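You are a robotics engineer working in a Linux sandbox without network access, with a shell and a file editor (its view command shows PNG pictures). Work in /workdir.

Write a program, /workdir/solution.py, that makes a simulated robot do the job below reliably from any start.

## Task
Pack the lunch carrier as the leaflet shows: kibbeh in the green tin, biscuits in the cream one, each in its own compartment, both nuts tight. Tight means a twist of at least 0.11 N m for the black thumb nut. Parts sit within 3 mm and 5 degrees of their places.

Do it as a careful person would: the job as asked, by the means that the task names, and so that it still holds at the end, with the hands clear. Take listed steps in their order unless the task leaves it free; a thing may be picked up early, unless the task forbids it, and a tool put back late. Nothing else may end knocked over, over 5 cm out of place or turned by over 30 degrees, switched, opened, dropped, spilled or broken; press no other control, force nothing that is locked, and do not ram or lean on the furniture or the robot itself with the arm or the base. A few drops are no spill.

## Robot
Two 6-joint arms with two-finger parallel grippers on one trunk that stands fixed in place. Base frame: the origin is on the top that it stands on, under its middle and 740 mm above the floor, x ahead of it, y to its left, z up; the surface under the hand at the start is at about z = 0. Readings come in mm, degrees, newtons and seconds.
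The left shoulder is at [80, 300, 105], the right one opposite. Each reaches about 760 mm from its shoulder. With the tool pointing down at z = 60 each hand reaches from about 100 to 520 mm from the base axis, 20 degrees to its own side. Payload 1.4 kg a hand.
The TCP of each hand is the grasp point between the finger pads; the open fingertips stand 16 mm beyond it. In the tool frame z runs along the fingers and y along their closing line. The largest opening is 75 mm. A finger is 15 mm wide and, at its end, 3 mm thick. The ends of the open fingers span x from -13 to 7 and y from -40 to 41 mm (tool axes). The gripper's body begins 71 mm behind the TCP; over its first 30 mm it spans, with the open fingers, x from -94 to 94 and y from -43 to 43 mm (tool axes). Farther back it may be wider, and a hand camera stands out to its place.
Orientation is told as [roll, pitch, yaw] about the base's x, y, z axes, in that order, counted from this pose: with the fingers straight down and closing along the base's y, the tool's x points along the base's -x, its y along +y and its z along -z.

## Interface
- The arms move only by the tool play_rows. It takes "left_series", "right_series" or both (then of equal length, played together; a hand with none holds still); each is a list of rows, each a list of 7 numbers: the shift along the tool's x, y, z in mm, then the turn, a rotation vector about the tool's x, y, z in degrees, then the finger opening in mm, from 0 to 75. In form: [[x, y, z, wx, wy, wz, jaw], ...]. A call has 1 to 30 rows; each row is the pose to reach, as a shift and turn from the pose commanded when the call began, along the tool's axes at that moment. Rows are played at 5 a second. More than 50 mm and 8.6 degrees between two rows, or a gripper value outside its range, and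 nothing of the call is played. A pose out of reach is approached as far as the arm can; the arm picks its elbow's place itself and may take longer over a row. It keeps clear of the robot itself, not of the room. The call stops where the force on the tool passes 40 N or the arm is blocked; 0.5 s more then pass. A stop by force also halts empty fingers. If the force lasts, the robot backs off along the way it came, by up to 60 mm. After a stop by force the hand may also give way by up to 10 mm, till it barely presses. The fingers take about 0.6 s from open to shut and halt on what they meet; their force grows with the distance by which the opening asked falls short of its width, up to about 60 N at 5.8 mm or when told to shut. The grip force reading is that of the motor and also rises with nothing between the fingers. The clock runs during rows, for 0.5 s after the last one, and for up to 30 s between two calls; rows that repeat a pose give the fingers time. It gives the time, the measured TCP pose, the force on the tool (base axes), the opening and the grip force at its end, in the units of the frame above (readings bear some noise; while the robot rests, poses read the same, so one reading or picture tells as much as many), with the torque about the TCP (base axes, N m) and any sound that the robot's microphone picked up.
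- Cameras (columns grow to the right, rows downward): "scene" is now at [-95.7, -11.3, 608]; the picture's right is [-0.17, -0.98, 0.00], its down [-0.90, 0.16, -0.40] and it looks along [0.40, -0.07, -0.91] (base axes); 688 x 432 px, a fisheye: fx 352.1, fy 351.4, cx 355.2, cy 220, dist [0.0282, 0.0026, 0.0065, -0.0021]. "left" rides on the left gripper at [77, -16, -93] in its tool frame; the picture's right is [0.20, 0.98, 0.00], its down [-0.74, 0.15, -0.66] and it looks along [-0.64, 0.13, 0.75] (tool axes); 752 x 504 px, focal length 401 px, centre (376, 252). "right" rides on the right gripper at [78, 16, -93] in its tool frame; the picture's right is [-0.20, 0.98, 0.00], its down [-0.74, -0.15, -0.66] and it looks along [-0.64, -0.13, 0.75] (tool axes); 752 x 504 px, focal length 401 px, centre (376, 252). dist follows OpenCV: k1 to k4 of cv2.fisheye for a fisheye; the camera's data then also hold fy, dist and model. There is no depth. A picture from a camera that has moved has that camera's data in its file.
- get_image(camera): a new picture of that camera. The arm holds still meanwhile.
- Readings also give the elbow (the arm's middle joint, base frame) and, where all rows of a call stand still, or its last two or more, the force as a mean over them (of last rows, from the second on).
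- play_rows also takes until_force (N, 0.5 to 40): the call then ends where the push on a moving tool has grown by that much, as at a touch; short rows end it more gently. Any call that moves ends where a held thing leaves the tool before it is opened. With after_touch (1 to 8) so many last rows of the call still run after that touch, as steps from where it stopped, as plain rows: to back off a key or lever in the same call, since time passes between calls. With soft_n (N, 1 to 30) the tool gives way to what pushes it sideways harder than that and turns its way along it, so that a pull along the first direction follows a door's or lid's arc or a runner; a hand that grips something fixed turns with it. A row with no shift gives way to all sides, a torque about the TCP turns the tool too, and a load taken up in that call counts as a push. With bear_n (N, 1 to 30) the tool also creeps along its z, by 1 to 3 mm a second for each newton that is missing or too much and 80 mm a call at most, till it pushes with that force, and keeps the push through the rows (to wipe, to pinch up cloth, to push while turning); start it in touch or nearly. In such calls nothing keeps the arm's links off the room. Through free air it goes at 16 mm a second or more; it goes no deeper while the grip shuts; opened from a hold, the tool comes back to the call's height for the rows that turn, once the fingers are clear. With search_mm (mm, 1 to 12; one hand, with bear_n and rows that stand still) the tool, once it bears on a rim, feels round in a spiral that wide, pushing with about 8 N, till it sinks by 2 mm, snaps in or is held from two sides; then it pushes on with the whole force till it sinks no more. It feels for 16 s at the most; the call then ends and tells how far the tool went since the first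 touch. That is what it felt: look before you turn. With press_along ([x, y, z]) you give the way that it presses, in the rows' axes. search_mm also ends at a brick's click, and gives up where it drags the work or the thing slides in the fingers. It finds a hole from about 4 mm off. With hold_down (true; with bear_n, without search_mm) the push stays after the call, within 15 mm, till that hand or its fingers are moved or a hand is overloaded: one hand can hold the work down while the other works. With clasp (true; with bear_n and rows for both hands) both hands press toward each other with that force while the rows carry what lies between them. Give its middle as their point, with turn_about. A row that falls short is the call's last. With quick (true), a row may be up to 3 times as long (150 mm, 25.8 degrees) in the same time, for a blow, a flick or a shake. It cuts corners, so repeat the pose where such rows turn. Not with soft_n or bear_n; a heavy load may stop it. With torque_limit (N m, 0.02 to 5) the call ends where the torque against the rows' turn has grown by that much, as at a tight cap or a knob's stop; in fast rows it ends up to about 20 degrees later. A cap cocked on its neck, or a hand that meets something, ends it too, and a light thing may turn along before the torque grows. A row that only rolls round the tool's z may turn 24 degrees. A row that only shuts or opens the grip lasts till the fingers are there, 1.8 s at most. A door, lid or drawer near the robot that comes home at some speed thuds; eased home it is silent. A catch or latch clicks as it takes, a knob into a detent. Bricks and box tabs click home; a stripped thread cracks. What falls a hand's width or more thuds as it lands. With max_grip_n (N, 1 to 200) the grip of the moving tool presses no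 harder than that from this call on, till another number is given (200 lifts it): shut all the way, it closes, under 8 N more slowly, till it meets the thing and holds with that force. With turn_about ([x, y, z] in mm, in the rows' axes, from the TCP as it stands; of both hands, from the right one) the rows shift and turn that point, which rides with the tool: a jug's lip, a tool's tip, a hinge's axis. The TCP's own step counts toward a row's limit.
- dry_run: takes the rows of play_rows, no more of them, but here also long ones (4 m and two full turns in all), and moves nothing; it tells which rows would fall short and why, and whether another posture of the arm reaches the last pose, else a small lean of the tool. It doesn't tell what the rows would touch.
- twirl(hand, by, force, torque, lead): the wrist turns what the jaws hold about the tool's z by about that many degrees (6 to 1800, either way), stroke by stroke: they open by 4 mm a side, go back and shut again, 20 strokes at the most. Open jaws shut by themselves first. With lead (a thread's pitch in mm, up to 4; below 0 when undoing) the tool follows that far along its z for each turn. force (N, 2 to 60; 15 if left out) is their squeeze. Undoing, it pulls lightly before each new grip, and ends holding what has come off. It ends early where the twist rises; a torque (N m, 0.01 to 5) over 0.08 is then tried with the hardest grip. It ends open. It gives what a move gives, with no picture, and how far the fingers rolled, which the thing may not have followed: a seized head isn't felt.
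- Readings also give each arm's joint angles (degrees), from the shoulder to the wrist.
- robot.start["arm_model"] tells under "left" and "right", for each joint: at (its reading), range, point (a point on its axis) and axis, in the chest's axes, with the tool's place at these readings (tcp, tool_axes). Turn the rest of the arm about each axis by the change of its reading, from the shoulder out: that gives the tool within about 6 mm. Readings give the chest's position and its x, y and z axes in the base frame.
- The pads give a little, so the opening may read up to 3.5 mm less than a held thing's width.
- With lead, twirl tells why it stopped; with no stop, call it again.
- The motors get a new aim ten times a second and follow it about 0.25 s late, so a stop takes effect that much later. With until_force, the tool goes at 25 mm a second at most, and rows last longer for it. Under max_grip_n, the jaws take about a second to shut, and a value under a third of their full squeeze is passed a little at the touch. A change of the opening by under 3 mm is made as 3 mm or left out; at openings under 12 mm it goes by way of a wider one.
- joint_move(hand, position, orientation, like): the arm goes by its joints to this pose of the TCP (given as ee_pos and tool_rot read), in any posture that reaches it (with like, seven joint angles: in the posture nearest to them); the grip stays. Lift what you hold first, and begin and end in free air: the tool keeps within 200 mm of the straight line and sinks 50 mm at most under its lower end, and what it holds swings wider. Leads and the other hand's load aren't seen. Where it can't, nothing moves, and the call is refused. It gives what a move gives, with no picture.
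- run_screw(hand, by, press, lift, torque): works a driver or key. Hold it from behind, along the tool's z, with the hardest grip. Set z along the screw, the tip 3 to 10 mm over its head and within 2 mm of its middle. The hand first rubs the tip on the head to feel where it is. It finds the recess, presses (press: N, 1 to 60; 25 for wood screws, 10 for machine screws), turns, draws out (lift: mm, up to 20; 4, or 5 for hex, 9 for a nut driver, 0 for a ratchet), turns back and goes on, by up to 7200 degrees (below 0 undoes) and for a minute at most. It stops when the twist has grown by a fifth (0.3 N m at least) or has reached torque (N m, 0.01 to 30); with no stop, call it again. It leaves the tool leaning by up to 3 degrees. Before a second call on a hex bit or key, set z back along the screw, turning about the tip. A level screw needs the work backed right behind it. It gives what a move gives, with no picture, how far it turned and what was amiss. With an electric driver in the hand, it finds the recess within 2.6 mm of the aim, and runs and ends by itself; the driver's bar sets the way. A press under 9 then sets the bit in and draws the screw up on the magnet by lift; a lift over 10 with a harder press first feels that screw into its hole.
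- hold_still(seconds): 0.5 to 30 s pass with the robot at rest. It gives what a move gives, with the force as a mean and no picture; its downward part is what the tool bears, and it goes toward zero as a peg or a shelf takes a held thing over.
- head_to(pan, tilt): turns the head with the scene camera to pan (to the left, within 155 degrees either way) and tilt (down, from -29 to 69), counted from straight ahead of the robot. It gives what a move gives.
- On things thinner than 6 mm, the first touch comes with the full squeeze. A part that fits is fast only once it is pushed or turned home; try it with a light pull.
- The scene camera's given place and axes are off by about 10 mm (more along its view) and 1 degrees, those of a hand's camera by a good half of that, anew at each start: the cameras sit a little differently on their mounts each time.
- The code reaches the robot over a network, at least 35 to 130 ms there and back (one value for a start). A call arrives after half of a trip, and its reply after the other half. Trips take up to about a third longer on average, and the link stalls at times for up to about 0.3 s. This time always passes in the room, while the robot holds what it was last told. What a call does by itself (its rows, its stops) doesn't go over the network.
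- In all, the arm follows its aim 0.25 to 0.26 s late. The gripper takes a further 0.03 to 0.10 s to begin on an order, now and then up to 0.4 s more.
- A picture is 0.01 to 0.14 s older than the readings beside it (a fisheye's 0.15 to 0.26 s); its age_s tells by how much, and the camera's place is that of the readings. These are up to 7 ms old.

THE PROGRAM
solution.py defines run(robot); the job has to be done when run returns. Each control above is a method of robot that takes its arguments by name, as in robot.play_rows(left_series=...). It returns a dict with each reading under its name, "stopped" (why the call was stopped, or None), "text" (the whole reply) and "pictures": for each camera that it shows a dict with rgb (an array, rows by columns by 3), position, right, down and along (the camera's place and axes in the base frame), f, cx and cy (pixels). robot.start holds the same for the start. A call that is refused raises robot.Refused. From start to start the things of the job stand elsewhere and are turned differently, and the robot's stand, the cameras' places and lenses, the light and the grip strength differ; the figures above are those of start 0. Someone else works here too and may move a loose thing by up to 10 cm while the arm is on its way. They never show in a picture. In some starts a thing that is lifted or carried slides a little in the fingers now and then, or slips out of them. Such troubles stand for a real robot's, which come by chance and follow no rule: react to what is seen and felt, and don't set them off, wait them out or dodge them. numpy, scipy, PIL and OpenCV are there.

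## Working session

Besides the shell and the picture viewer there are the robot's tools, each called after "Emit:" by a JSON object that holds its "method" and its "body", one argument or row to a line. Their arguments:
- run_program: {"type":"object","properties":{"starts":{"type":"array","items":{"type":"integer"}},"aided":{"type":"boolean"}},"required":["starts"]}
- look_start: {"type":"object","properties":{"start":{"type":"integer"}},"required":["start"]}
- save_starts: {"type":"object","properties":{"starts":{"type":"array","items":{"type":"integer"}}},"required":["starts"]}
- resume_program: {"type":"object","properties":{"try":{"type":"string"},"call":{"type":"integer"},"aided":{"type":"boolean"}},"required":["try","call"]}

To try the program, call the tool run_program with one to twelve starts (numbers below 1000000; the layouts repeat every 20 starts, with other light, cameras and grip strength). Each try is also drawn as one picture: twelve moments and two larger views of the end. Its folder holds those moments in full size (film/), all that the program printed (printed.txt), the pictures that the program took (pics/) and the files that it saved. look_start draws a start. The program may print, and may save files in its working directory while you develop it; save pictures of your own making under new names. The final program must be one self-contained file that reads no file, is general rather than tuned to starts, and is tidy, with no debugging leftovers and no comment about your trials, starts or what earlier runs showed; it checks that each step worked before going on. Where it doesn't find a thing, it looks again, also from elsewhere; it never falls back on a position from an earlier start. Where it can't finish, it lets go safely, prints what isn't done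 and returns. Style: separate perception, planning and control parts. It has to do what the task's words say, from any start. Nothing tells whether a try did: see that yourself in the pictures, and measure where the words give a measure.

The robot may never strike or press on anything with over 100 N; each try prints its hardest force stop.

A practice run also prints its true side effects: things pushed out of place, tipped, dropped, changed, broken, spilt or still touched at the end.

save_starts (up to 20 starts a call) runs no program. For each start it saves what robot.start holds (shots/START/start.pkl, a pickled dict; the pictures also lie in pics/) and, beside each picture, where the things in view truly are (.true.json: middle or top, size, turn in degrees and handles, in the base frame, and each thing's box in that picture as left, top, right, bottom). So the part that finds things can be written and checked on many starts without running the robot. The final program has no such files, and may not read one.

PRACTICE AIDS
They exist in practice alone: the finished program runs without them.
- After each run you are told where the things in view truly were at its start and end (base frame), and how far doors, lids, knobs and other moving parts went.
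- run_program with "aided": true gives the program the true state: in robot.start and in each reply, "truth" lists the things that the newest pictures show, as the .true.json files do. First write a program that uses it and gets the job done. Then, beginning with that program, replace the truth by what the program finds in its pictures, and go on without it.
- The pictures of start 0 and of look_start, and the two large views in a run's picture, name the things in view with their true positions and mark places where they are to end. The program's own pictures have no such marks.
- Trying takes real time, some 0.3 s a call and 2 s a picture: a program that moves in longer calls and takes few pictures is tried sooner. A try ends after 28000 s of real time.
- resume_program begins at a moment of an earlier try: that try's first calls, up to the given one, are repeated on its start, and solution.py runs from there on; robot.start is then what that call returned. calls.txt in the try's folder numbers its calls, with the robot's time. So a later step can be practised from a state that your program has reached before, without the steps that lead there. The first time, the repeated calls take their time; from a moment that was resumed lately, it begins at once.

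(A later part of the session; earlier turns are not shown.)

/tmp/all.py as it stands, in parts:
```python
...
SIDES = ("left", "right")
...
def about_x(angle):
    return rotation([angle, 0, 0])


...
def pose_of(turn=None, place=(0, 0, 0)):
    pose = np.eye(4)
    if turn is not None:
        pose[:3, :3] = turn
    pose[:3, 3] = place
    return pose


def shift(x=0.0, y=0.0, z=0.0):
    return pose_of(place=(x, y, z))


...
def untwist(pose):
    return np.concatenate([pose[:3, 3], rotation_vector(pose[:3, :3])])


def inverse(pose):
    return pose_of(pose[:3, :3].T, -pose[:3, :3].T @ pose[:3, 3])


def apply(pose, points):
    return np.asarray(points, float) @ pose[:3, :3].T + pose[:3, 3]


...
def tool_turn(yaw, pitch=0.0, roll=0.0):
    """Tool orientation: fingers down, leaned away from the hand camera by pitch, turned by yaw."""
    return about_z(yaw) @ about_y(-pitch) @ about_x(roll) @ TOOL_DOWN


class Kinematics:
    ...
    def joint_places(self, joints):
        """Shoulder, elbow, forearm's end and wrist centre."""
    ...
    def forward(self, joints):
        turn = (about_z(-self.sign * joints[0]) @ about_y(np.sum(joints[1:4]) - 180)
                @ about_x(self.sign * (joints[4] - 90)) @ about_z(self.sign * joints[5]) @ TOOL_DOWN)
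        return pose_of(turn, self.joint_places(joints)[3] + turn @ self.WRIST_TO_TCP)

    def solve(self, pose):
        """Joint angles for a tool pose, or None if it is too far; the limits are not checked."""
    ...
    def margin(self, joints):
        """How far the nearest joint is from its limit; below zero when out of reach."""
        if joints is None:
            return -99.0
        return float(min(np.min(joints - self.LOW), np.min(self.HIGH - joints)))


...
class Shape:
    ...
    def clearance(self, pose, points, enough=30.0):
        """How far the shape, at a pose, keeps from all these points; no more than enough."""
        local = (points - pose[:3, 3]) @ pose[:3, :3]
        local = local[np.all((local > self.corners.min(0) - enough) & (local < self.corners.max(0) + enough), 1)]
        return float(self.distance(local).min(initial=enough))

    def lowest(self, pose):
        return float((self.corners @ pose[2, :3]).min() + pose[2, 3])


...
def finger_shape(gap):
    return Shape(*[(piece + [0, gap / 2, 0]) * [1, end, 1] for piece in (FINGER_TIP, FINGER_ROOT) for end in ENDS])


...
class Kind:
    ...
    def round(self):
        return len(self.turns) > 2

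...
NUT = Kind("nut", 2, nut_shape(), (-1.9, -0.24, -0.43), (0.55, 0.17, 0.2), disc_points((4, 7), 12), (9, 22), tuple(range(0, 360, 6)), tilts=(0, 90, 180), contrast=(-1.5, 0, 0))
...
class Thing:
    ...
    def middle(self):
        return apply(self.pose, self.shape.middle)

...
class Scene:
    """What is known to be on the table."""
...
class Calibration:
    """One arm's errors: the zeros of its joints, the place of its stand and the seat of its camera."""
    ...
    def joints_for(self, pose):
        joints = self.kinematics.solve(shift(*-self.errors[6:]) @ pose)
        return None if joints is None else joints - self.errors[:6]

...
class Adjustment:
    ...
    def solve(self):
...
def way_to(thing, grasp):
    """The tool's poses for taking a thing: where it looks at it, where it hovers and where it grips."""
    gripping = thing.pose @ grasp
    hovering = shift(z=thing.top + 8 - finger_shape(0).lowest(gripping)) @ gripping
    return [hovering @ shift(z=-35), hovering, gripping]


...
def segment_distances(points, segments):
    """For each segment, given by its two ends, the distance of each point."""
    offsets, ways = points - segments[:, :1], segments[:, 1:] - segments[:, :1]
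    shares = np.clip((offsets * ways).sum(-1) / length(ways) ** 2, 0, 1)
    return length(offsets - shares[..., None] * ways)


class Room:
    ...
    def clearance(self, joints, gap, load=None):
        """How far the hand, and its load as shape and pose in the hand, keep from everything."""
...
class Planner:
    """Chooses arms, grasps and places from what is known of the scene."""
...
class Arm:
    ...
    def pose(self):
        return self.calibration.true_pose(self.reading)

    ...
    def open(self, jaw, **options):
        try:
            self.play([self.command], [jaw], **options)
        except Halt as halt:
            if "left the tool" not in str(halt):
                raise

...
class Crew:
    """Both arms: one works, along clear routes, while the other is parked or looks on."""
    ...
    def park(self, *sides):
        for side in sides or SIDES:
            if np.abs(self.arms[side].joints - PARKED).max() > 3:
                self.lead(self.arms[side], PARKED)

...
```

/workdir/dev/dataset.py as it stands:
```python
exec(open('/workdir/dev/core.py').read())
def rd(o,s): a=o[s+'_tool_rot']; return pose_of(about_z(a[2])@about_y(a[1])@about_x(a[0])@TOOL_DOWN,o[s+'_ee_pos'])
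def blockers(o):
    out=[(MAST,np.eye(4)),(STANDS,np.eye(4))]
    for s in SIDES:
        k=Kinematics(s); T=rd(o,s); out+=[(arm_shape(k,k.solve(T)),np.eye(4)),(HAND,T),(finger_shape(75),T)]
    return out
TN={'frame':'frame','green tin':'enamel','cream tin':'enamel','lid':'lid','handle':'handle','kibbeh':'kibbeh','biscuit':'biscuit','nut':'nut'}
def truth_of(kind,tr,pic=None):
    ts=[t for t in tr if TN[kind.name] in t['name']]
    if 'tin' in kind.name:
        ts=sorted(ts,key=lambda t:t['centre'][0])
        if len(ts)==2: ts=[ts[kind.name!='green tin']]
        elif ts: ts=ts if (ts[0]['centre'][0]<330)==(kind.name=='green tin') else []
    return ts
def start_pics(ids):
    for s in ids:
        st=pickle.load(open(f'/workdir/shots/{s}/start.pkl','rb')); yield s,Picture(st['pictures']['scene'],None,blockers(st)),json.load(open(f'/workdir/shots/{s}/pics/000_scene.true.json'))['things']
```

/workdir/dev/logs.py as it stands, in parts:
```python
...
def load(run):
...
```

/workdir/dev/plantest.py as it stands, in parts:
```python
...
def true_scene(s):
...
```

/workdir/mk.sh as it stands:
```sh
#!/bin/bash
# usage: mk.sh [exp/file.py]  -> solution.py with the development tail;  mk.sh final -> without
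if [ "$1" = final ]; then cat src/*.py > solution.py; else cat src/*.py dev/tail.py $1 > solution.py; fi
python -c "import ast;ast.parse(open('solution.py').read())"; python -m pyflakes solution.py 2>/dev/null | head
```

```bash
cd /workdir; sed -n '/^def tin_solids\|^POST_X/,$p' src/b_models.py | head -150; cat dev/selffit2.py | head -60
```

```text
POST_X, POST_TOP, LID_TOP, NUT_SEAT, THREAD_START = 78.0, 112.0, 92.0, 97.7, 103.9
BOARD_HEIGHT = 8.0
ENDS = (1, -1)


def frame_shape():
    return Shape(cylinder(63, 0, 8), box((-88, 88), (-11, 11), (0, 8)),
                 *[turned([(3, 8), (3, POST_TOP - 0.8), (2.2, POST_TOP)], end * POST_X) for end in ENDS])


def tin_shape():
    return Shape(Solid(cylinder(60, 0, 40), cylinder(57, 4, 40)),
                 box((-57, 57), (-1.5, 1.5), (4, 13.5)), box((-1.5, 1.5), (-57, 57), (4, 13.5)),
                 *[Solid(cylinder(9, 22, 34, end * POST_X), cylinder(4, 22, 34, end * POST_X)) for end in ENDS],
                 *[box((end * 59, end * 71), (-6, 6), (24, 32)) for end in ENDS])


def lid_shape():
    return Shape(cylinder(55, 0, 6), cylinder(60.3, 6, 10), cylinder(7.5, 10, 20), cylinder(10.8, 20, 28))


def handle_shape():
    grip = turned([(radius, end * half) for radius, half in ((6.5, 23), (7.55, 22.55), (8, 21.5)) for end in ENDS])
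    solids = [apply(pose_of(about_y(90), (0, 0, 45.6)), grip)]
    leg = np.array([(41.8, 0, 5), (34.7, 0, 36.5), (33.3, 0, 40.3), (30.8, 0, 43.3), (27.4, 0, 45.1), (22, 0, 45.6)])
    for end in ENDS:
        solids += [Solid(cylinder(11, 0, 6, end * POST_X), cylinder(4.1, 0, 6, end * POST_X)),
                   box((end * 36.2, end * 73), (-9.4, 9.4), (0, 6)), *wire(leg * [end, 1, 1], 2.75)]
    return Shape(*solids)


def nut_shape():
    return Shape(Solid(cylinder(12.8, 7, 19), cylinder(3.3, 7, 19)), Solid(cylinder(7.4, 0, 7), cylinder(3.3, 0, 7)))


def kibbeh_shape():
    return Shape(turned([(11.5, 0), (15, 1.6), (16.4, 5), (16.9, 13), (16.4, 21), (15, 24.4), (11.5, 26)]))


def biscuit_shape():
    return Shape(turned([(15, 0), (17, 4), (17, 10), (15, 17), (10.5, 23), (5, 25.7), (1, 26)]))


FINGER_TIP = np.concatenate([box((-7, 6), (0, 2.5), [15]), box((-14, 6), (0, 4.5), [5]), box((-35, 6), (0, 9), [-18])])
FINGER_ROOT = np.concatenate([box((-35, 6), (0, 9), [-18]), box((-54, 6), (0, 18), [-39]),
                              box((-70, 6), (0, 25), [-55, -71])])
HAND_BODY = [Solid(box((-94, 94), (-43, 43), (-101, -71))), Solid(rod((-44, 0, -100), (-44, 0, -200), 42, 8)),
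             Solid(box((-40, 100), (-36, 36), (-135, -76)))]


@functools.lru_cache(maxsize=None)
def finger_shape(gap):
    return Shape(*[(piece + [0, gap / 2, 0]) * [1, end, 1] for piece in (FINGER_TIP, FINGER_ROOT) for end in ENDS])


HAND = Shape(*HAND_BODY)


def arm_shape(kinematics, joints):
    """The links of an arm, somewhat thicker than they are, in the base frame."""
    places = kinematics.joint_places(joints)
    return Shape(*[rod(start - 40 * unit(end - start), end + 45 * unit(end - start), 58, 8)
                   for start, end in zip(places, places[1:])])


MAST = Shape(turned([(54, 0), (54, 45), (49, 64), (35, 103)]), rod((0, 0, 30), (-150, 0, 570), 28, 8))
STANDS = Shape(*[piece for y in (300, -300)
                 for piece in (box((23, 97), (y - 102, y + 102), (0, 8)), rod((60, y, 0), (60, y, 105), 50, 12))])
FIXTURES = np.concatenate([MAST.cloud, STANDS.cloud])


def disc_points(radii, *heights):
    return np.array([(radius * np.cos(angle), radius * np.sin(angle), z)
                     for z in heights for radius in radii for angle in np.radians(np.arange(0, 360, 30))])


@dataclass(eq=False)
class Kind:
    """What a sort of thing looks like.

    tint is its colour against the table's wood, as logarithms of brightness, red over green and green
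    over blue; patch holds points that show this colour, and spot the radii within which and beyond
    which it is seen and not seen from above. turns are the yaws at which it looks the same, tilts the
    ways in which it may lie; contrast weighs the tints so that a small thing differs by 1 from its ground.
    """
    name: str
    count: int
    shape: Shape
    tint: tuple
    leeway: tuple
    patch: np.ndarray
    spot: tuple
    turns: tuple = tuple(range(0, 360, 15))
    tilts: tuple = (0,)
    contrast: tuple = (0, 0, 0)

    @property
    def round(self):
        return len(self.turns) > 2

    @property
    def small(self):
        return bool(self.shape.radius < 40)


FRAME = Kind("frame", 1, frame_shape(), (0.08, -0.21, -0.31), (0.3, 0.08, 0.08), disc_points((20, 45), 8), (52, 75), (0, 180))
GREEN_TIN = Kind("green tin", 1, tin_shape(), (-0.7, -1.3, 0.05), (0.6, 0.5, 0.25), disc_points((20, 45), 28), (52, 85), (0, 180))
CREAM_TIN = Kind("cream tin", 1, GREEN_TIN.shape, (0.1, -0.17, -0.02), (0.6, 0.045, 0.1), GREEN_TIN.patch, (52, 85), (0, 180))
LID = Kind("lid", 1, lid_shape(), (-0.3, -0.16, -0.24), (0.45, 0.07, 0.09), disc_points((35, 50), 9), (50, 70))
HANDLE = Kind("handle", 1, handle_shape(), (-0.05, 0.35, 0.4), (0.4, 0.2, 0.3), box((-16, -8, 0, 8, 16), (-2, 2), [46]), (7, 30), (0, 180))
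KIBBEH = Kind("kibbeh", 4, kibbeh_shape(), (-0.85, 0.4, 0.05), (0.35, 0.13, 0.2), disc_points((4, 10), 13, 5, 21), (13, 28), tilts=(0, 57, 90), contrast=(-0.5, 3, 0))
BISCUIT = Kind("biscuit", 4, biscuit_shape(), (0.6, -0.11, 0.05), (0.55, 0.15, 0.3), disc_points((4, 8), 13), (14, 26), contrast=(1.5, -7.5, 5))
NUT = Kind("nut", 2, nut_shape(), (-1.9, -0.24, -0.43), (0.55, 0.17, 0.2), disc_points((4, 7), 12), (9, 22), tuple(range(0, 360, 6)), tilts=(0, 90, 180), contrast=(-1.5, 0, 0))
FOOD = (KIBBEH, BISCUIT)
KINDS = (FRAME, GREEN_TIN, CREAM_TIN, LID, HANDLE, KIBBEH, BISCUIT, NUT)


@dataclass(eq=False)
class Thing:
    """A thing with its pose and the doubt about that; it is sure once a hand camera has seen it.

    views are the last pictures from which it was judged how the thing lies.
    """
    kind: Kind
    pose: np.ndarray
    doubt: np.ndarray = None
    sure: bool = False
    views: tuple = ()

    @property
    def shape(self):
        return self.kind.shape

    @property
    def middle(self):
        return apply(self.pose, self.shape.middle)

    @property
    def bottom(self):
        return self.shape.lowest(self.pose)

    @property
    def top(self):
        return float(apply(self.pose, self.shape.corners)[:, 2].max())

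    @property
    def standing(self):
        return tilt_of(self.pose) < 35
exec(open('/workdir/dev/core.py').read())
(T,Q,P),(T2,Q2,P2)=pickle.load(open('/workdir/dev/selfcol.pkl','rb'))
keep=length(T[:,:2,3])>235; T,Q,P=T[keep],Q[keep],P[keep]
keep=length(T2[:,:2,3])>235; T2,Q2,P2=T2[keep][::3],Q2[keep][::3],P2[keep][::3]
B=np.array([60,300,0.]); rng=np.random.default_rng(int(sys.argv[1]))
def seg(p,a,b):
    d=b-a; s=np.clip(((p-a)*d).sum(-1)/(d*d).sum(-1),0,1); return length(p-a-s[...,None]*d)
def spheres(x): return np.array([[x[0],0,x[1],x[2]],x[3:7],x[3:7]*[1,-1,1,1],x[7:11],x[7:11]*[1,-1,1,1],x[11:15]])
def dist(x,T,P,full=False):
    S=spheres(x); c=np.einsum('nij,kj->nki',T[:,:3,:3],S[:,:3])+T[:,None,:3,3]; y=x[15:]
    az=unit((P[:,0]-B)*[1,1,0]); up=unit(P[:,1]-P[:,0])
    d=[seg(c,(P[:,0]+y[0]*up)[:,None],P[:,1][:,None]),
       seg(c,(B+y[1]*az+[0,0,y[2]])[:,None],(B+y[3]*az+[0,0,y[4]])[:,None])-y[5],
       seg(c,B+[0,-y[6],y[7]],B+[0,y[6],y[7]])-y[8]]
    d=np.stack(d,-1)-S[:,3,None]
    return d if full else d.min((1,2))
def res(x): return np.r_[dist(x,T,P),np.minimum(dist(x,T2,P2),0)]
x0=np.array([-52,-74,111,-4,48,-63,65,0,38,-5,55,84,-19,-115,62,0,0,18,0,99,10,70,30,0.]); best=None
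for it in range(10):
    r=least_squares(res,x0+rng.normal(0,6,len(x0))*(it>0),loss='soft_l1',f_scale=2,max_nfev=60)
    if best is None or r.cost<best.cost: best=r
    print(round(r.cost),end=' ',flush=True)
x=best.x; print(); print(spheres(x)); print(x[15:]); d=dist(x,T,P,True)
print(np.percentile(d.min((1,2)),[0,1,5,25,50,75,95,99,100]),np.percentile(dist(x,T2,P2),[0,1,5]))
print(np.bincount(d.reshape(len(d),-1).argmin(1),minlength=18).reshape(6,3))
k=Kinematics('left'); q=np.array([-17,-15,134.6,67,94,-20.]); print(dist(x,k.forward(q)[None],k.joint_places(q)[None]))
```

```bash
cd /workdir; cat > /tmp/n16.py <<'E'
import sys; A=sys.argv[1:]; sys.argv=['x']
exec(open('/workdir/dev/plantest.py').read())
for s,place in ((16,(114,-230)),(3,(155,-346)),(7,None),(19,None),(17,None)):
    sc=true_scene(s); sc.loose=[t for t in sc.loose if t.kind is NUT]; cal={x:Calibration(x) for x in SIDES}; P=Planner(sc,cal)
    for th in sc.loose:
        if th.middle[0]>200 : continue
        print('layout',s,th.middle)
        for side in SIDES:
            room=P.room(side,th); rows=[]
            for lean in (-38,-30,-15,0,15,25,35,45,55):
                for roll in (0,-12,12,-22,22):
                    best=None
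                    for yaw in range(0,360,6):
                        R=tool_turn(yaw,lean)@about_x(roll); g=pose_of(R,th.pose[:3,3]-5*R[:,2]); g=shift(z=6-finger_shape(0).lowest(g))@g
                        way=way_to(th,inverse(th.pose)@g); qs=[cal[side].joints_for(p) for p in way]
                        m=min(room.kinematics.margin(q) for q in qs)
                        if m<2: continue
                        guard=min(np.min(segment_distances(apply(room.kinematics.forward(q),room.bulges),np.concatenate([[room.kinematics.joint_places(q)[:2]],room.links]))-room.radii) for q in qs)
                        c=min(room.clearance(q,42) for q in qs)
                        if best is None or min(c,guard)>best[0]: best=(min(c,guard),guard,m,yaw)
                    if best and best[0]>0: rows.append(f'l{lean}r{roll}:c{best[0]:.0f}/g{best[1]:.0f}/m{best[2]:.0f}/y{best[3]}')
            print(' ',side,' '.join(rows[:28]))
E
python /tmp/n16.py
```

```text
layout 16 [ 199. -319.   18.]
  left l-38r22:c3/g60/m5/y30 l-30r22:c9/g44/m8/y30 l35r22:c6/g17/m5/y312 l45r0:c4/g9/m23/y276
  right l-38r0:c20/g22/m10/y264 l-38r-12:c12/g32/m6/y84 l-38r12:c12/g30/m7/y258 l-38r-22:c3/g42/m2/y84 l-38r22:c3/g40/m3/y258 l-30r0:c30/g31/m8/y54 l-30r-12:c28/g28/m2/y12 l-30r12:c28/g33/m7/y264 l-30r-22:c18/g40/m3/y84 l-30r22:c18/g24/m4/y6 l-15r0:c30/g33/m13/y54 l-15r-12:c30/g47/m8/y48 l-15r12:c30/g32/m9/y270 l-15r-22:c30/g37/m5/y24 l-15r22:c30/g32/m5/y246 l0r0:c24/g24/m17/y48 l0r-12:c30/g35/m12/y48 l0r12:c30/g31/m11/y288 l0r-22:c30/g46/m8/y42 l0r22:c30/g34/m4/y246 l15r0:c15/g15/m19/y42 l15r-12:c27/g27/m6/y84 l15r12:c27/g27/m6/y258 l15r-22:c30/g32/m8/y42 l15r22:c30/g36/m3/y270 l25r0:c11/g11/m8/y264 l25r-12:c26/g26/m3/y84 l25r12:c27/g27/m3/y264
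layout 16 [ 114. -230.   10.]
  left l-38r0:c4/g4/m7/y24 l-38r12:c9/g11/m3/y6 l-38r22:c3/g11/m25/y0 l-30r0:c3/g3/m2/y24 l-30r12:c8/g10/m8/y6 l-30r22:c7/g7/m16/y354 l-15r12:c3/g3/m12/y6 l-15r22:c5/g8/m32/y6 l0r22:c1/g1/m33/y6
  right l-38r0:c11/g11/m6/y12 l-38r-12:c5/g5/m7/y12 l-38r12:c10/g10/m5/y0 l-38r22:c3/g10/m3/y354 l-30r0:c10/g10/m8/y12 l-30r12:c8/g10/m6/y6 l-30r22:c7/g7/m4/y354 l-15r12:c6/g7/m9/y6 l-15r22:c5/g8/m7/y6
layout 3 [ 190. -293.   18.]
  left l-38r12:c12/g52/m5/y36 l-38r22:c3/g55/m13/y24 l-30r12:c17/g43/m7/y36 l-30r22:c18/g51/m5/y18 l25r22:c16/g18/m3/y324 l35r0:c4/g4/m5/y276 l35r12:c18/g20/m9/y288 l35r22:c8/g13/m32/y318 l45r0:c4/g6/m39/y276
  right l-38r0:c20/g45/m4/y312 l-38r-12:c12/g17/m7/y102 l-38r12:c12/g33/m4/y282 l-38r-22:c3/g23/m3/y336 l-38r22:c3/g19/m5/y252 l-30r0:c30/g43/m5/y330 l-30r-12:c28/g32/m3/y48 l-30r12:c28/g50/m3/y336 l-30r-22:c18/g31/m4/y96 l-30r22:c18/g35/m2/y0 l-15r0:c22/g22/m12/y66 l-15r-12:c30/g35/m8/y66 l-15r12:c28/g38/m8/y306 l-15r-22:c30/g38/m5/y42 l-15r22:c29/g49/m5/y324 l0r0:c14/g14/m16/y60 l0r-12:c25/g25/m11/y60 l0r12:c24/g24/m11/y306 l0r-22:c30/g36/m7/y54 l0r22:c28/g28/m4/y264 l15r0:c5/g5/m17/y54 l15r-12:c17/g17/m5/y96 l15r12:c17/g17/m5/y270 l15r-22:c26/g26/m3/y84 l15r22:c26/g26/m3/y282 l25r0:c0/g0/m6/y276 l25r-12:c17/g17/m3/y90 l25r12:c17/g17/m3/y276
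layout 3 [ 155.  -346.     9.5]
  left 
  right l-38r0:c19/g19/m4/y324 l-38r-12:c12/g14/m3/y6 l-38r12:c12/g18/m3/y336 l-38r-22:c3/g5/m6/y306 l-38r22:c3/g5/m4/y252 l-30r0:c16/g16/m7/y318 l-30r-12:c12/g12/m6/y12 l-30r12:c22/g22/m6/y318 l-30r-22:c18/g19/m4/y6 l-30r22:c18/g24/m4/y312 l-15r0:c4/g8/m12/y312 l-15r-12:c13/g17/m10/y30 l-15r12:c12/g13/m10/y306 l-15r-22:c19/g20/m7/y36 l-15r22:c17/g17/m8/y306 l0r-12:c4/g5/m12/y24 l0r12:c3/g3/m12/y282 l0r-22:c12/g12/m9/y24 l0r22:c9/g9/m9/y288 l15r-22:c6/g6/m2/y66 l15r22:c6/g6/m2/y240
layout 7 [ 156. -355.   10.]
  left 
  right l-38r0:c13/g13/m4/y348 l-38r-12:c12/g19/m3/y12 l-38r12:c12/g15/m4/y342 l-38r-22:c3/g23/m4/y54 l-38r22:c3/g5/m5/y354 l-30r0:c10/g11/m7/y330 l-30r-12:c25/g25/m6/y30 l-30r12:c17/g17/m6/y330 l-30r-22:c18/g29/m4/y30 l-30r22:c18/g28/m5/y324 l-15r0:c6/g7/m13/y312 l-15r-12:c17/g18/m10/y30 l-15r12:c13/g15/m11/y306 l-15r-22:c26/g27/m7/y24 l-15r22:c17/g18/m8/y306 l0r-12:c7/g7/m12/y24 l0r12:c6/g6/m13/y282 l0r-22:c17/g18/m9/y18 l0r22:c10/g10/m7/y258 l15r-22:c9/g9/m3/y60 l15r22:c11/g11/m3/y240 l25r-22:c3/g3/m2/y42 l25r22:c1/g3/m2/y258
layout 19 [ 186.  -408.     9.5]
  left 
  right l-38r0:c20/g49/m12/y42 l-38r-12:c12/g47/m3/y288 l-38r12:c12/g34/m10/y18 l-38r-22:c3/g5/m16/y252 l-38r22:c3/g28/m6/y354 l-30r0:c30/g41/m7/y0 l-30r-12:c28/g61/m4/y18 l-30r12:c28/g37/m5/y336 l-30r-22:c18/g38/m2/y318 l-30r22:c18/g45/m3/y324 l-15r0:c30/g39/m15/y6 l-15r-12:c30/g50/m10/y0 l-15r12:c30/g34/m21/y24 l-15r-22:c30/g61/m6/y0 l-15r22:c30/g35/m7/y222 l0r0:c30/g41/m21/y12 l0r-12:c30/g55/m16/y6 l0r12:c30/g30/m26/y24 l0r-22:c30/g63/m11/y0 l0r22:c30/g34/m6/y216 l15r0:c30/g32/m24/y12 l15r-12:c30/g42/m19/y6 l15r12:c30/g31/m7/y210 l15r-22:c30/g46/m14/y0 l15r22:c30/g44/m2/y216 l25r0:c27/g27/m20/y24 l25r-12:c30/g35/m17/y12 l25r12:c30/g45/m4/y222
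layout 17 [ 154. -123.   18.]
  left l-38r0:c20/g91/m22/y36 l-38r-12:c12/g85/m7/y36 l-38r12:c12/g87/m28/y24 l-38r-22:c3/g89/m3/y48 l-38r22:c3/g84/m36/y12 l-30r0:c30/g77/m9/y18 l-30r-12:c28/g89/m12/y42 l-30r12:c28/g97/m5/y42 l-30r-22:c18/g97/m7/y60 l-30r22:c18/g92/m14/y30 l-15r0:c30/g67/m2/y6 l-15r-12:c30/g74/m4/y42 l-15r12:c30/g66/m21/y0 l-15r-22:c17/g47/m7/y168 l-15r22:c30/g69/m38/y0 l0r0:c30/g60/m7/y0 l0r-12:c30/g40/m7/y168 l0r12:c30/g62/m28/y0 l0r-22:c28/g52/m6/y168 l0r22:c30/g70/m35/y12 l15r0:c30/g49/m10/y6 l15r-12:c30/g46/m9/y174 l15r12:c30/g61/m29/y12 l15r-22:c30/g59/m3/y168 l15r22:c30/g44/m4/y36 l25r0:c30/g38/m4/y192 l25r-12:c30/g53/m4/y174 l25r12:c30/g33/m2/y222
  right l-38r0:c20/g22/m20/y294 l-38r-12:c12/g73/m3/y18 l-38r12:c12/g53/m10/y318 l-38r-22:c3/g28/m26/y330 l-38r22:c3/g23/m18/y276 l-30r0:c30/g65/m8/y0 l-30r-12:c28/g44/m21/y336 l-30r12:c28/g50/m3/y90 l-30r-22:c18/g65/m9/y24 l-30r22:c18/g54/m10/y300 l-15r0:c30/g63/m15/y0 l-15r-12:c30/g60/m21/y0 l-15r12:c30/g66/m8/y0 l-15r-22:c30/g55/m26/y0 l-15r22:c30/g86/m2/y30 l0r0:c30/g60/m21/y0 l0r-12:c30/g50/m28/y0 l0r12:c30/g62/m13/y0 l0r-22:c30/g45/m27/y0 l0r22:c30/g70/m7/y12 l15r0:c30/g49/m25/y6 l15r-12:c30/g38/m27/y0 l15r12:c30/g61/m18/y12 l15r-22:c30/g48/m20/y84 l15r22:c30/g62/m18/y36 l25r0:c30/g32/m28/y102 l25r-12:c30/g45/m25/y96 l25r12:c30/g47/m26/y30
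layout 17 [ 42. -75.  10.]
  left l-38r0:c11/g63/m25/y12 l-38r-12:c12/g66/m24/y30 l-38r12:c6/g65/m31/y0 l-38r-22:c3/g68/m18/y42 l-38r22:c2/g67/m34/y348 l-30r0:c9/g56/m20/y6 l-30r-12:c13/g64/m20/y30 l-30r12:c7/g41/m12/y336 l-30r-22:c12/g52/m6/y30 l-30r22:c4/g45/m19/y330 l-15r0:c4/g65/m14/y24 l-15r-12:c13/g56/m12/y30 l-15r-22:c11/g52/m4/y36 l-15r22:c3/g10/m10/y300 l0r0:c2/g37/m15/y216 l0r-12:c13/g47/m4/y30 l0r12:c9/g9/m3/y234 l15r0:c3/g53/m25/y204 l15r12:c13/g35/m10/y210 l15r22:c12/g18/m18/y246 l25r0:c5/g59/m27/y198 l25r12:c13/g41/m16/y210 l25r22:c11/g28/m9/y222 l35r0:c7/g62/m29/y198 l35r-12:c0/g60/m8/y168 l35r12:c13/g47/m20/y210 l35r22:c8/g37/m16/y222 l45r0:c4/g66/m37/y204
  right l-38r0:c11/g63/m12/y12 l-38r-12:c12/g68/m9/y36 l-38r12:c12/g19/m21/y210 l-38r-22:c3/g71/m8/y48 l-38r22:c3/g29/m29/y186 l-30r0:c9/g56/m17/y6 l-30r-12:c13/g64/m16/y30 l-30r12:c13/g19/m21/y210 l-30r-22:c12/g52/m22/y30 l-30r22:c12/g14/m15/y204 l-15r0:c4/g65/m18/y24 l-15r-12:c13/g56/m25/y30 l-15r12:c13/g21/m21/y210 l-15r-22:c14/g14/m18/y348 l-15r22:c12/g15/m17/y204 l0r0:c2/g37/m7/y216 l0r-12:c13/g47/m32/y30 l0r12:c13/g27/m10/y210 l0r-22:c13/g17/m20/y348 l0r22:c12/g13/m7/y210 l15r0:c3/g53/m28/y36 l15r-12:c13/g39/m31/y30 l15r12:c13/g37/m4/y204 l15r-22:c12/g26/m16/y354 l15r22:c12/g24/m2/y204 l25r0:c15/g22/m31/y126 l25r-12:c15/g24/m35/y114 l25r12:c16/g18/m26/y138
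```

```bash
cd /workdir; grep -l dry_run exp/*.py; cat exp/g2.py | head -40; echo ----; cat exp/g5.py | head -30
```

```text
exp/d1.py
exp/e18.py

def experiment(R):
    job = Job(R); job.lookout.begin(); crew, scene, packer = job.crew, job.scene, job.packer
    FR = {3:(216,31),3.5:(326,207),4:(293,190),4.5:(302,115),5:(311,-58),6:(286,66)}
    c = scene.carrier.frame.middle[:2]; g = min(FR, key=lambda k: length(np.array(FR[k])-c)); rng = np.random.default_rng(1)
    def close(arm, jaw, **kw):
        try: arm.play([arm.command], [jaw], **kw)
        except Halt as h: return True
    for kind, name in ((BISCUIT, 'biscuit'), (KIBBEH, 'kibbeh')):
        truth = [x for x in R.start['truth']['things' ] if name in x['name']] if isinstance(R.start['truth'], dict) else [x for x in R.start['truth'] if name in x['name']]
        for x in truth:
            if not any(length(t.middle-x['centre']) < 20 for t in scene.loose_ones(kind)):
                t = resting(kind, x['centre'], 0, 0, x['foot_top_z'][0]); t.doubt = doubt_of([3,3,3,2,2,2]); scene.loose.append(t)
        todo = [t for t in scene.loose_ones(kind) if any(length(t.middle-x['centre']) < 20 for x in truth)]
        while todo:
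            out = []
            try:
                pick = packer.choose(todo); thing = pick.thing; todo.remove(thing); arm = crew.arms[pick.side]
                crew.reach(arm, way_to(thing, pick.grasp)[1], 46); pic = arm.look(); fit(pic, [thing], doubt_of([3,3,3,1,1,1])); level(thing)
                _, hov, grip = way_to(thing, pick.grasp); arm.descend(grip); base = arm.command
                for rep in range(14 if kind is BISCUIT else 9):
                    bad = close(arm, 0, max_grip_n=g); out.append((arm.gap, arm.squeeze))
                    if bad or arm.gap < 28: print('BROKE', rep, out[-3:]); break
                    if rep == 0:
                        arm.move(hov); arm.move(shift(z=6)@grip); arm.descend(shift(z=1)@grip); out.append((arm.gap, arm.squeeze))
                    close(arm, rng.uniform(42, 48)); arm.play([base @ shift(y=(-1)**rep*1.5)])
                close(arm, 46); arm.move(hov); o = np.array(out); trace(g, name, out)
                print(g, name[0], arm.side[0], len(o), 'gap', o[0,0], o[:,0].min(), o[-1,0], 'F', o[0,1], np.percentile(o[:,1], [0,50,100]))
            except Trouble as t:
                print('trouble', str(t)[:60], out[-2:]); arm.open(46); arm.rise(30)
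    crew.park()
----
import pickle, numpy as np
def run(R):
    side = min(('left', 'right'), key=lambda s: R.start[s + '_ee_pos'][2]); rng = np.random.default_rng(1); out = []
    def row(jaw, d=(0,)*6, **kw):
        o = R.play_rows(**{side + '_series': [[*d, float(jaw)]]}, **kw); return o[side + '_finger_gap'], o[side + '_finger_force'], o['time_s'], bool(o['stopped'])
    V = {'plain': ((0,)*6, {}), 'z.2': ((0, 0, .2, 0, 0, 0), {}), 'roll.6': ((0, 0, 0, 0, 0, .6), {}), 'z1.2': ((0, 0, -1.2, 0, 0, 0), {}), 'max5': ((0,)*6, dict(max_grip_n=5))}
    for k in range(200):
        name = list(V)[k % 5]; d, kw = V[name]
        a = row(31.5 + rng.uniform(-.5, .5), max_grip_n=200); aim = a[0] - round(a[0] - 24.45); off = rng.choice([-.35, -.15, 0.05])
        b = row(aim + off, d, **kw); c = row(aim + off, [-x for x in d] if any(d) else (0, 0, 0, 0, 0, .3 * (-1) ** k))
        out.append((name, a, aim, off, b, c))
    pickle.dump(out, open('trial.pkl', 'wb'))
    for n in V:
        s = [x for x in out if x[0] == n]; print(n, len(s), 'H close', sum(x[4][1] > 8 for x in s), 'H after', sum(x[5][1] > 8 for x in s), 'F', np.percentile([x[5][1] for x in s], [0, 50, 100]), 'dt', np.percentile([x[4][2] - x[1][2] for x in s], [0, 50, 100]).round(1))
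```

```bash
cd /workdir; cat exp/d1.py; grep -n -B2 -A6 dry_run exp/e18.py | head -50; python - <<'E'
import pickle
L=pickle.load(open('/workdir/runs/039_start56/log.pkl','rb'))
for i in (1294,1300):
    l=L[i]; print(l['kw']); print({k:v for k,v in l['out'].items() if k not in('truth','pictures')})
E
```

```text
def experiment(R):
    crew = Crew(R, Scene()); crew.park(); arm = crew.arms['left']; k = arm.kinematics
    crew.arms['right'].travel([np.array([-60, -30, 75, 80, 90, 0.])]); arm.travel([np.array([10, 0, 100, 70, 90, 0.])])
    rng = np.random.default_rng(2); data = []; t0 = time.time()
    while len(data) < 1500 and time.time()-t0 < 420:
        az = rng.uniform(-80, 110); z = rng.uniform(15, 150); turn = tool_turn(az+rng.uniform(-120, 120), rng.uniform(-38, 38))
        Ts = [pose_of(turn, k.base*[1,1,0]+[r*np.cos(np.radians(az)), r*np.sin(np.radians(az)), z]) for r in np.arange(290, 40, -12.)]
        n = 0
        while n < len(Ts) and k.margin(k.solve(Ts[n])) > 0: n += 1
        if n < 6: continue
        o = R._r.dry_run(left_series=[[*map(float, untwist(inverse(arm.command) @ T)), 40.] for T in Ts[:n]]); data.append((Ts[:n], o['text']))
    print(len(data), data[0][1][:400]); pickle.dump(data, open('dry.pkl', 'wb'))
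26-        T = pose_of(tool_turn(az+rng.uniform(-120, 120), rng.uniform(-35, 35), rng.uniform(-10, 10)), p); q = R.k.solve(T)
27-        if R.k.margin(q) < 0: continue
28:        o = r.dry_run(right_series=[[*map(float, untwist(inverse(R.cmd) @ T)), 40.]]); data.append((T, q, o['text']))
29-        if len(data) < 4 or ('body' in o['text'] and k < 2): print(o['text'][:500]); k += 'body' in o['text']
30-    pickle.dump(data, open('dry.pkl', 'wb'))
{'right_series': [[-0.40074271730630784, 0.39411352834471813, 5.104600820457762, 0.37717763995529724, 0.10151504600522739, -0.9680080398849176, 42.0], [-1.4594121598260017, 0.7099529876077497, 17.321529834603012, 1.3449668132990935, 0.047473151266292875, -2.7172958986004137, 42.0], [-1.999553209949326, 0.6040513273086958, 29.57611070480634, 2.316681218803061, -0.004370465219465279, -4.473856939759949, 42.0], [-2.0793619555235807, 0.3810927651332463, 35.704197740921046, 2.803995565537364, -0.02945745100388832, -5.35479454104677, 42.0]]}
{'stopped': None, 'time_s': 1505.5, 'left_ee_pos': [217.6, 407.2, 375.7], 'left_tool_rot': [-0.5, -55.1, 35.3], 'left_force': [-0.2, 0.2, -0.3], 'left_moment': [0.03, -0.01, -0.01], 'left_finger_gap': 29.6, 'left_finger_force': 0.0, 'left_joint angles': [-33.7, -30.0, 0.0, 75.0, 80.0, 90.8, 0.9], 'left_elbow': [-33.0, 238.1, 334.0], 'right_ee_pos': [120.9, -227.7, 58.6], 'right_tool_rot': [-1.1, 30.1, 15.7], 'right_force': [1.0, 0.2, 1.0], 'right_moment': [0.01, 0.01, 0.04], 'right_finger_gap': 42.1, 'right_finger_force': 0.0, 'right_joint angles': [31.4, 0.9, 0.0, 132.3, 76.2, 83.3, 13.7], 'right_elbow': [80.9, -287.0, 369.0], 'right hand out of reach, approached as far as the arm can': "row 3 (row 3: the arm would meet the robot's body; short by 6.0 mm and 1.0 degrees)", "right joints allow a turn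 about the tool's z of": [30.0, 0.0], 'chest position': [-0.1, -0.0, 105.0], 'chest axes': [[1.0, 0.0, 0.0], [0.0, 1.0, 0.0], [0.0, 0.0, 1.0]], 'head pan, tilt': [-0.1, 64.1]}
{'right_series': [[-1.9783530699318312, -0.48602949603548495, 3.996800684798245, 0.21919266975411947, -0.08742230442887576, -0.22615640278439114, 42.0], [-1.5781898090403548, 0.21950064540999392, 16.410293584779566, 0.1322896158412425, -0.06122570830403759, -0.13885656684733955, 42.0], [-0.638416481716515, 0.697091281093094, 28.805435532279283, 0.046066363873445426, -0.032231658879909524, -0.051819869262509005, 42.0], [0.03172626573085502, 0.8482506507588141, 34.98664375604793, 0.003226137306414582, -0.016694994802225752, -0.00840229921999477, 42.0]]}
{'stopped': None, 'time_s': 1520.9, 'left_ee_pos': [217.6, 407.2, 375.7], 'left_tool_rot': [-0.5, -55.0, 35.3], 'left_force': [0.0, 0.3, 0.2], 'left_moment': [0.0, 0.0, -0.03], 'left_finger_gap': 29.6, 'left_finger_force': 0.1, 'left_joint angles': [-33.7, -30.0, 0.0, 75.0, 80.0, 90.8, 0.9], 'left_elbow': [-33.0, 238.1, 334.0], 'right_ee_pos': [122.6, -229.6, 55.1], 'right_tool_rot': [-1.6, 29.9, 17.8], 'right_force': [1.7, 0.6, 0.1], 'right_moment': [-0.03, 0.07, 0.0], 'right_finger_gap': 42.1, 'right_finger_force': 0.0, 'right_joint angles': [32.4, 1.7, 0.0, 132.4, 75.4, 84.4, 12.6], 'right_elbow': [83.0, -285.0, 368.9], 'right hand out of reach, approached as far as the arm can': "row 3 (row 3: the arm would meet the robot's body; short by 3.0 mm and 0.0 degrees)", "right joints allow a turn about the tool's z of": [40.0, 0.0], 'chest position': [-0.1, -0.0, 105.0], 'chest axes': [[1.0, 0.0, 0.0], [0.0, 1.0, 0.0], [0.0, 0.0, 1.0]], 'head pan, tilt': [-0.1, 64.1]}
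```

```bash
cd /workdir; cat > exp/d2.py <<'E'
def experiment(R):
    crew = Crew(R, Scene()); crew.park(); data = []; t0 = time.time()
    for side in SIDES:
        arm = crew.arms[side]; k = arm.kinematics; room = crew.planner.room(side); todo = []
        for place in ((114, -230), (155, -346), (42, -75)):
            for lean, roll, yaw in itertools.product((-45, -38, -30, -15, 0, 15, 25, 35, 45), (0, -12, 12, -22, 22), range(0, 360, 6)):
                T = tool_turn(yaw, lean) @ about_x(roll); g = pose_of(T, np.array([*place, 0]) - 5 * T[:, 2]); g = shift(z=6 - finger_shape(0).lowest(g)) @ g
                q = k.solve(g)
                if k.margin(q) < 1 or (place[0] != 114 and roll): continue
                c = np.min(segment_distances(apply(g, room.bulges), np.concatenate([[k.joint_places(q)[:2]], room.links])) - room.radii)
                if -25 < c < 70: todo.append((place, lean, roll, yaw, g, c))
        print(side, len(todo))
        for place, lean, roll, yaw, g, c in todo:
            if time.time() - t0 > 500: break
            o = R._r.dry_run(**{side + '_series': [[*map(float, untwist(inverse(arm.command) @ T)), 42.] for T in (shift(z=30) @ g, g)]})
            data.append((side, place, lean, roll, yaw, g, c, {a: b for a, b in o.items() if a not in ('truth', 'pictures')}))
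    print(len(data)); pickle.dump(data, open('dry.pkl', 'wb'))
E
./mk.sh exp/d2.py
```

```text
(no output)
```

Emit:
{"method": "run_program", "body": {
  "starts": [56],
  "aided": true
}}

```text
start 56: the program ran to its end; ended at 158 s after 1535 calls; force stops 0; side effects: none; picture: runs/040_start56/film.png
truly, at the start (base frame, mm): lunch carrier frame middle [211.0, -46.0, 56.0], turned 101.0 degrees; enamel tin middle [224.0, 200.0, 28.0], turned -90.0 degrees; enamel tin middle [375.0, 184.0, 28.0], turned -95.0 degrees; kibbeh ball middle [187.0, -208.0, 21.0], turned -90.0 degrees; maamoul biscuit middle [187.0, -273.0, 21.0], turned -90.0 degrees; kibbeh ball middle [257.0, -208.0, 21.0], turned -90.0 degrees; maamoul biscuit middle [257.0, -273.0, 21.0], turned -90.0 degrees; kibbeh ball middle [360.0, -216.0, 21.0], turned 58.0 degrees; maamoul biscuit middle [327.0, -273.0, 21.0], turned -90.0 degrees; kibbeh ball middle [398.0, -68.0, 13.0], turned -86.0 degrees; maamoul biscuit middle [397.0, -273.0, 21.0], turned -90.0 degrees; carrier lid middle [365.0, -425.0, 22.0], turned 6.0 degrees; carrying handle middle [265.0, -383.0, 35.0], turned -90.0 degrees; black thumb nut middle [199.0, -319.0, 18.0], turned -2.0 degrees; black thumb nut middle [114.0, -230.0, 10.0], turned -96.0 degrees; pastry board middle [295.0, -328.0, 4.0], turned -90.0 degrees
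truly, at the end (base frame, mm): lunch carrier frame middle [211.0, -46.0, 56.0], turned 101.0 degrees; enamel tin middle [224.0, 200.0, 28.0], turned -90.0 degrees; enamel tin middle [375.0, 184.0, 28.0], turned -95.0 degrees; kibbeh ball middle [187.0, -208.0, 21.0], turned -90.0 degrees; maamoul biscuit middle [187.0, -273.0, 21.0], turned -90.0 degrees; kibbeh ball middle [257.0, -208.0, 21.0], turned -90.0 degrees; maamoul biscuit middle [257.0, -273.0, 21.0], turned -90.0 degrees; kibbeh ball middle [360.0, -216.0, 21.0], turned 58.0 degrees; maamoul biscuit middle [327.0, -273.0, 21.0], turned -90.0 degrees; kibbeh ball middle [398.0, -68.0, 13.0], turned -86.0 degrees; maamoul biscuit middle [397.0, -273.0, 21.0], turned -90.0 degrees; carrier lid middle [365.0, -425.0, 22.0], turned 6.0 degrees; carrying handle middle [265.0, -383.0, 35.0], turned -90.0 degrees; black thumb nut middle [199.0, -319.0, 18.0], turned -2.0 degrees; black thumb nut middle [114.0, -230.0, 10.0], turned -96.0 degrees; yellow t-shirt middle [260.0, 467.0, 36.0], its own corners (two of the hem, then the upper outer ends) [[191.0, 473.0, 1.0], [254.0, 462.0, 1.0], [317.0, 406.0, 12.0], [201.0, 523.0, 4.0]], the middle of its top edge [346.0, 464.0, 2.0], 17% lying open
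left 481
right 1052
1533
```

```bash
cd /workdir; cat > /tmp/dry.py <<'E'
exec(open('/workdir/dev/core.py').read())
import re, collections
D=pickle.load(open('/workdir/runs/040_start56/dry.pkl','rb'))
print(D[0][-1])
C=collections.Counter(re.sub(r'-?[\d.]+','N',d[-1]['text'])[:420] for d in D)
for k,v in C.most_common(9): print(v,k)
E
python /tmp/dry.py
```

```text
{'stopped': None, 'text': 'left hand would fall short: row 1, 2 (row 1: joint 4 at its end (1 is at the shoulder); short by 679.0 mm and 95.0 degrees; another posture of the arm reaches the last pose)', 'left hand would fall short': 'row 1, 2 (row 1: joint 4 at its end (1 is at the shoulder); short by 679.0 mm and 95.0 degrees; another posture of the arm reaches the last pose)'}
313 right hand would fall short: row N, N (row N: joint N at its end (N is at the shoulder); short by N mm and N degrees; no clear posture reaches the last pose from here)
256 right hand would fall short: row N, N (row N: joint N at its end (N is at the shoulder); short by N mm and N degrees; no clear posture reaches the last pose from here; it does with the tool turned by [N, N, N] degrees about the base axes)
243 left hand would fall short: row N, N (row N: joint N at its end (N is at the shoulder); short by N mm and N degrees; no clear posture reaches the last pose from here)
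239 right hand would fall short: row N, N (row N: joint N at its end (N is at the shoulder); short by N mm and N degrees; another posture of the arm reaches the last pose)
145 right hand would fall short: row N, N (row N: the arm would meet the robot's body; short by N mm and N degrees; no clear posture reaches the last pose from here; it does with the tool turned by [N, N, N] degrees about the base axes)
114 left hand would fall short: row N, N (row N: joint N at its end (N is at the shoulder); short by N mm and N degrees; no clear posture reaches the last pose from here; it does with the tool turned by [N, N, N] degrees about the base axes)
105 left hand would fall short: row N, N (row N: joint N at its end (N is at the shoulder); short by N mm and N degrees; another posture of the arm reaches the last pose)
41 right hand would fall short: row N (row N: joint N at its end (N is at the shoulder); short by N mm and N degrees; another posture of the arm reaches the last pose)
23 right hand would fall short: row N, N (row N: the arm would meet the robot's body; short by N mm and N degrees; no clear posture reaches the last pose from here)
```

```bash
cd /workdir; cat > /tmp/dry.py <<'E'
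exec(open('/workdir/dev/core.py').read())
import re, collections
D=pickle.load(open('/workdir/runs/040_start56/dry.pkl','rb'))
ok=lambda d:'no clear' not in d[-1]['text']
for place in ((114,-230),(155,-346),(42,-75)):
  for side in SIDES:
    S=[d for d in D if d[0]==side and d[1]==place]
    if not S: continue
    print(place,side,len(S),sum(map(ok,S)))
    for lo in range(-25,70,10):
        s=[ok(d) for d in S if lo<=d[6]<lo+10]; print(f'  {lo}:{sum(s)}/{len(s)}',end='')
    print()
    if place[0]==114:
        G=collections.defaultdict(list)
        for d in S:
            if ok(d): G[d[2],d[3]].append(f'{d[4]}({d[6]:.0f})')
        for k,v in G.items(): print('   ',k,' '.join(v))
E
python /tmp/dry.py
```

```text
(114, -230) left 235 71
  -25:0/94  -15:7/66  -5:34/45  5:30/30  15:0/0  25:0/0  35:0/0  45:0/0  55:0/0  65:0/0
    (-45, 0) 18(10) 24(6) 30(3) 36(-1)
    (-45, -12) 36(3) 42(-1)
    (-45, 12) 6(14) 12(10) 18(7) 24(3) 30(-1)
    (-45, 22) 0(13) 6(10) 12(6) 18(3) 24(-1) 354(12)
    (-38, 0) 18(9) 24(5) 30(1) 36(-2)
    (-38, -12) 36(1)
    (-38, 12) 6(14) 12(10) 18(6) 24(3) 30(-1)
    (-38, 22) 0(13) 6(12) 12(8) 18(5) 24(1) 354(10)
    (-30, 0) 24(4) 30(0) 36(-4)
    (-30, 12) 6(11) 12(10) 18(6) 24(3) 30(-1) 36(-5)
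    (-30, 22) 0(10) 6(13) 12(9) 18(6) 24(2) 30(-2) 348(3) 354(7)
    (-15, 12) 0(3) 6(5) 12(0) 18(-4)
    (-15, 22) 0(4) 6(8) 12(11) 18(7) 24(4) 30(0) 342(-6) 348(-3) 354(1)
    (0, 12) 12(-7) 18(-15)
    (0, 22) 12(5) 18(6) 24(-0) 30(-8)
    (45, -22) 180(-11) 186(-13)
(114, -230) right 526 169
  -25:0/212  -15:23/144  -5:89/113  5:57/57  15:0/0  25:0/0  35:0/0  45:0/0  55:0/0  65:0/0
    (-45, 0) 0(7) 6(11) 12(13) 18(10) 24(6) 30(3) 36(-1) 42(-5) 336(-9) 342(-5) 348(-1) 354(3)
    (-45, -12) 0(3) 6(7) 12(10) 18(10) 24(10) 30(6) 36(3) 42(-1) 342(-8) 348(-5) 354(-1)
    (-45, 12) 0(12) 6(14) 12(10) 18(7) 24(3) 30(-1) 36(-5) 42(-8) 330(-8) 336(-4) 342(0) 348(4) 354(8)
    (-45, -22) 0(-3) 6(-2) 12(-1) 18(0) 24(1) 30(2) 36(3) 348(-9) 354(-5)
    (-45, 22) 0(13) 6(10) 12(6) 18(3) 24(-1) 30(-5) 36(-9) 336(1) 342(5) 348(8) 354(12)
    (-38, 0) 0(6) 6(10) 12(12) 18(9) 24(5) 30(1) 36(-2) 336(-10) 342(-6) 348(-2) 354(2)
    (-38, -12) 0(3) 6(6) 12(5) 18(4) 24(3) 30(3) 36(1) 342(-9) 348(-5) 354(-1)
    (-38, 12) 0(10) 6(14) 12(10) 18(6) 24(3) 30(-1) 36(-5) 330(-10) 336(-6) 342(-2) 348(2) 354(6)
    (-38, 22) 0(13) 6(12) 12(8) 18(5) 24(1) 30(-2) 36(-6) 324(-9) 330(-5) 336(-1) 342(2) 348(6) 354(10)
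    (-30, 0) 0(5) 6(9) 12(11) 18(7) 24(4) 30(0) 36(-4) 342(-7) 348(-3) 354(1)
    (-30, -12) 0(3) 6(1) 12(-1) 18(-3) 348(-5) 354(-1)
    (-30, 12) 0(8) 6(11) 12(10) 18(6) 24(3) 30(-1) 36(-5) 336(-8) 342(-4) 348(-0) 354(4)
    (-30, 22) 0(10) 6(13) 12(9) 18(6) 24(2) 30(-2) 36(-5) 330(-8) 336(-4) 342(-0) 348(3) 354(7)
    (-15, 0) 0(2) 6(6) 12(9) 18(5) 24(1)
    (-15, -12) 0(-0)
    (-15, 12) 0(3) 6(7) 12(10) 18(6) 24(2) 30(-1) 354(-1)
    (-15, 22) 0(4) 6(8) 12(11) 18(7) 24(4) 30(0) 348(-3) 354(1)
    (0, 0) 18(2)
    (0, 12) 18(1) 24(3)
    (0, 22) 12(0) 18(3) 24(3) 30(1)
(155, -346) right 237 77
  -25:0/85  -15:0/41  -5:20/53  5:42/43  15:15/15  25:0/0  35:0/0  45:0/0  55:0/0  65:0/0
(42, -75) left 246 34
  -25:0/5  -15:0/4  -5:0/5  5:4/13  15:5/10  25:7/18  35:12/22  45:6/73  55:0/71  65:0/25
(42, -75) right 289 53
  -25:2/7  -15:2/9  -5:5/9  5:11/15  15:7/16  25:10/26  35:12/41  45:4/70  55:0/59  65:0/37
```

```bash
cd /workdir; cat > /tmp/g.py <<'E'
exec(open('/workdir/dev/dataset.py').read())
L=pickle.load(open('/workdir/runs/039_start56/log.pkl','rb'))
P=Planner(Scene(),{x:Calibration(x) for x in SIDES}); room=P.room('right'); k=room.kinematics
np.set_printoptions(suppress=True,precision=0,linewidth=200)
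for i in (1294,1300,1306):
    T=rd(L[i]['out'],'right'); q=k.solve(T); print(q, T[:3,3])
    d=segment_distances(apply(T,room.bulges),np.concatenate([[k.joint_places(q)[:2]],room.links]))-room.radii
    print(d[[0,1]])
D=pickle.load(open('/workdir/runs/040_start56/dry.pkl','rb'))
for d in D:
    if d[0]=='right' and d[1][0]==114 and 'would meet' in d[-1]['text'] and 'no clear' not in d[-1]['text']: print(d[2:5],round(d[6]),d[-1]['text'][28:130])
E
python /tmp/g.py | head -60
```

```text
[ 31.   1. 132.  76.  83.  14.] [ 121. -228.   59.]
[[ 40.  33.  77.  19.  60.  24.]
 [348. 455. 352. 449. 370. 410.]]
[ 32.   2. 132.  75.  84.  13.] [ 123. -230.   55.]
[[ 41.  36.  75.  23.  59.  21.]
 [347. 455. 352. 450. 372. 410.]]
[ 33.   1. 132.  76.  84.  13.] [ 122. -229.   58.]
[[ 41.  35.  75.  21.  58.  22.]
 [346. 454. 352. 450. 371. 411.]]
(0, 0, 18) 2  row 1, 2 (row 1: the arm would meet the robot's body; short by 40.0 mm and 8.0 degrees; another postu
```

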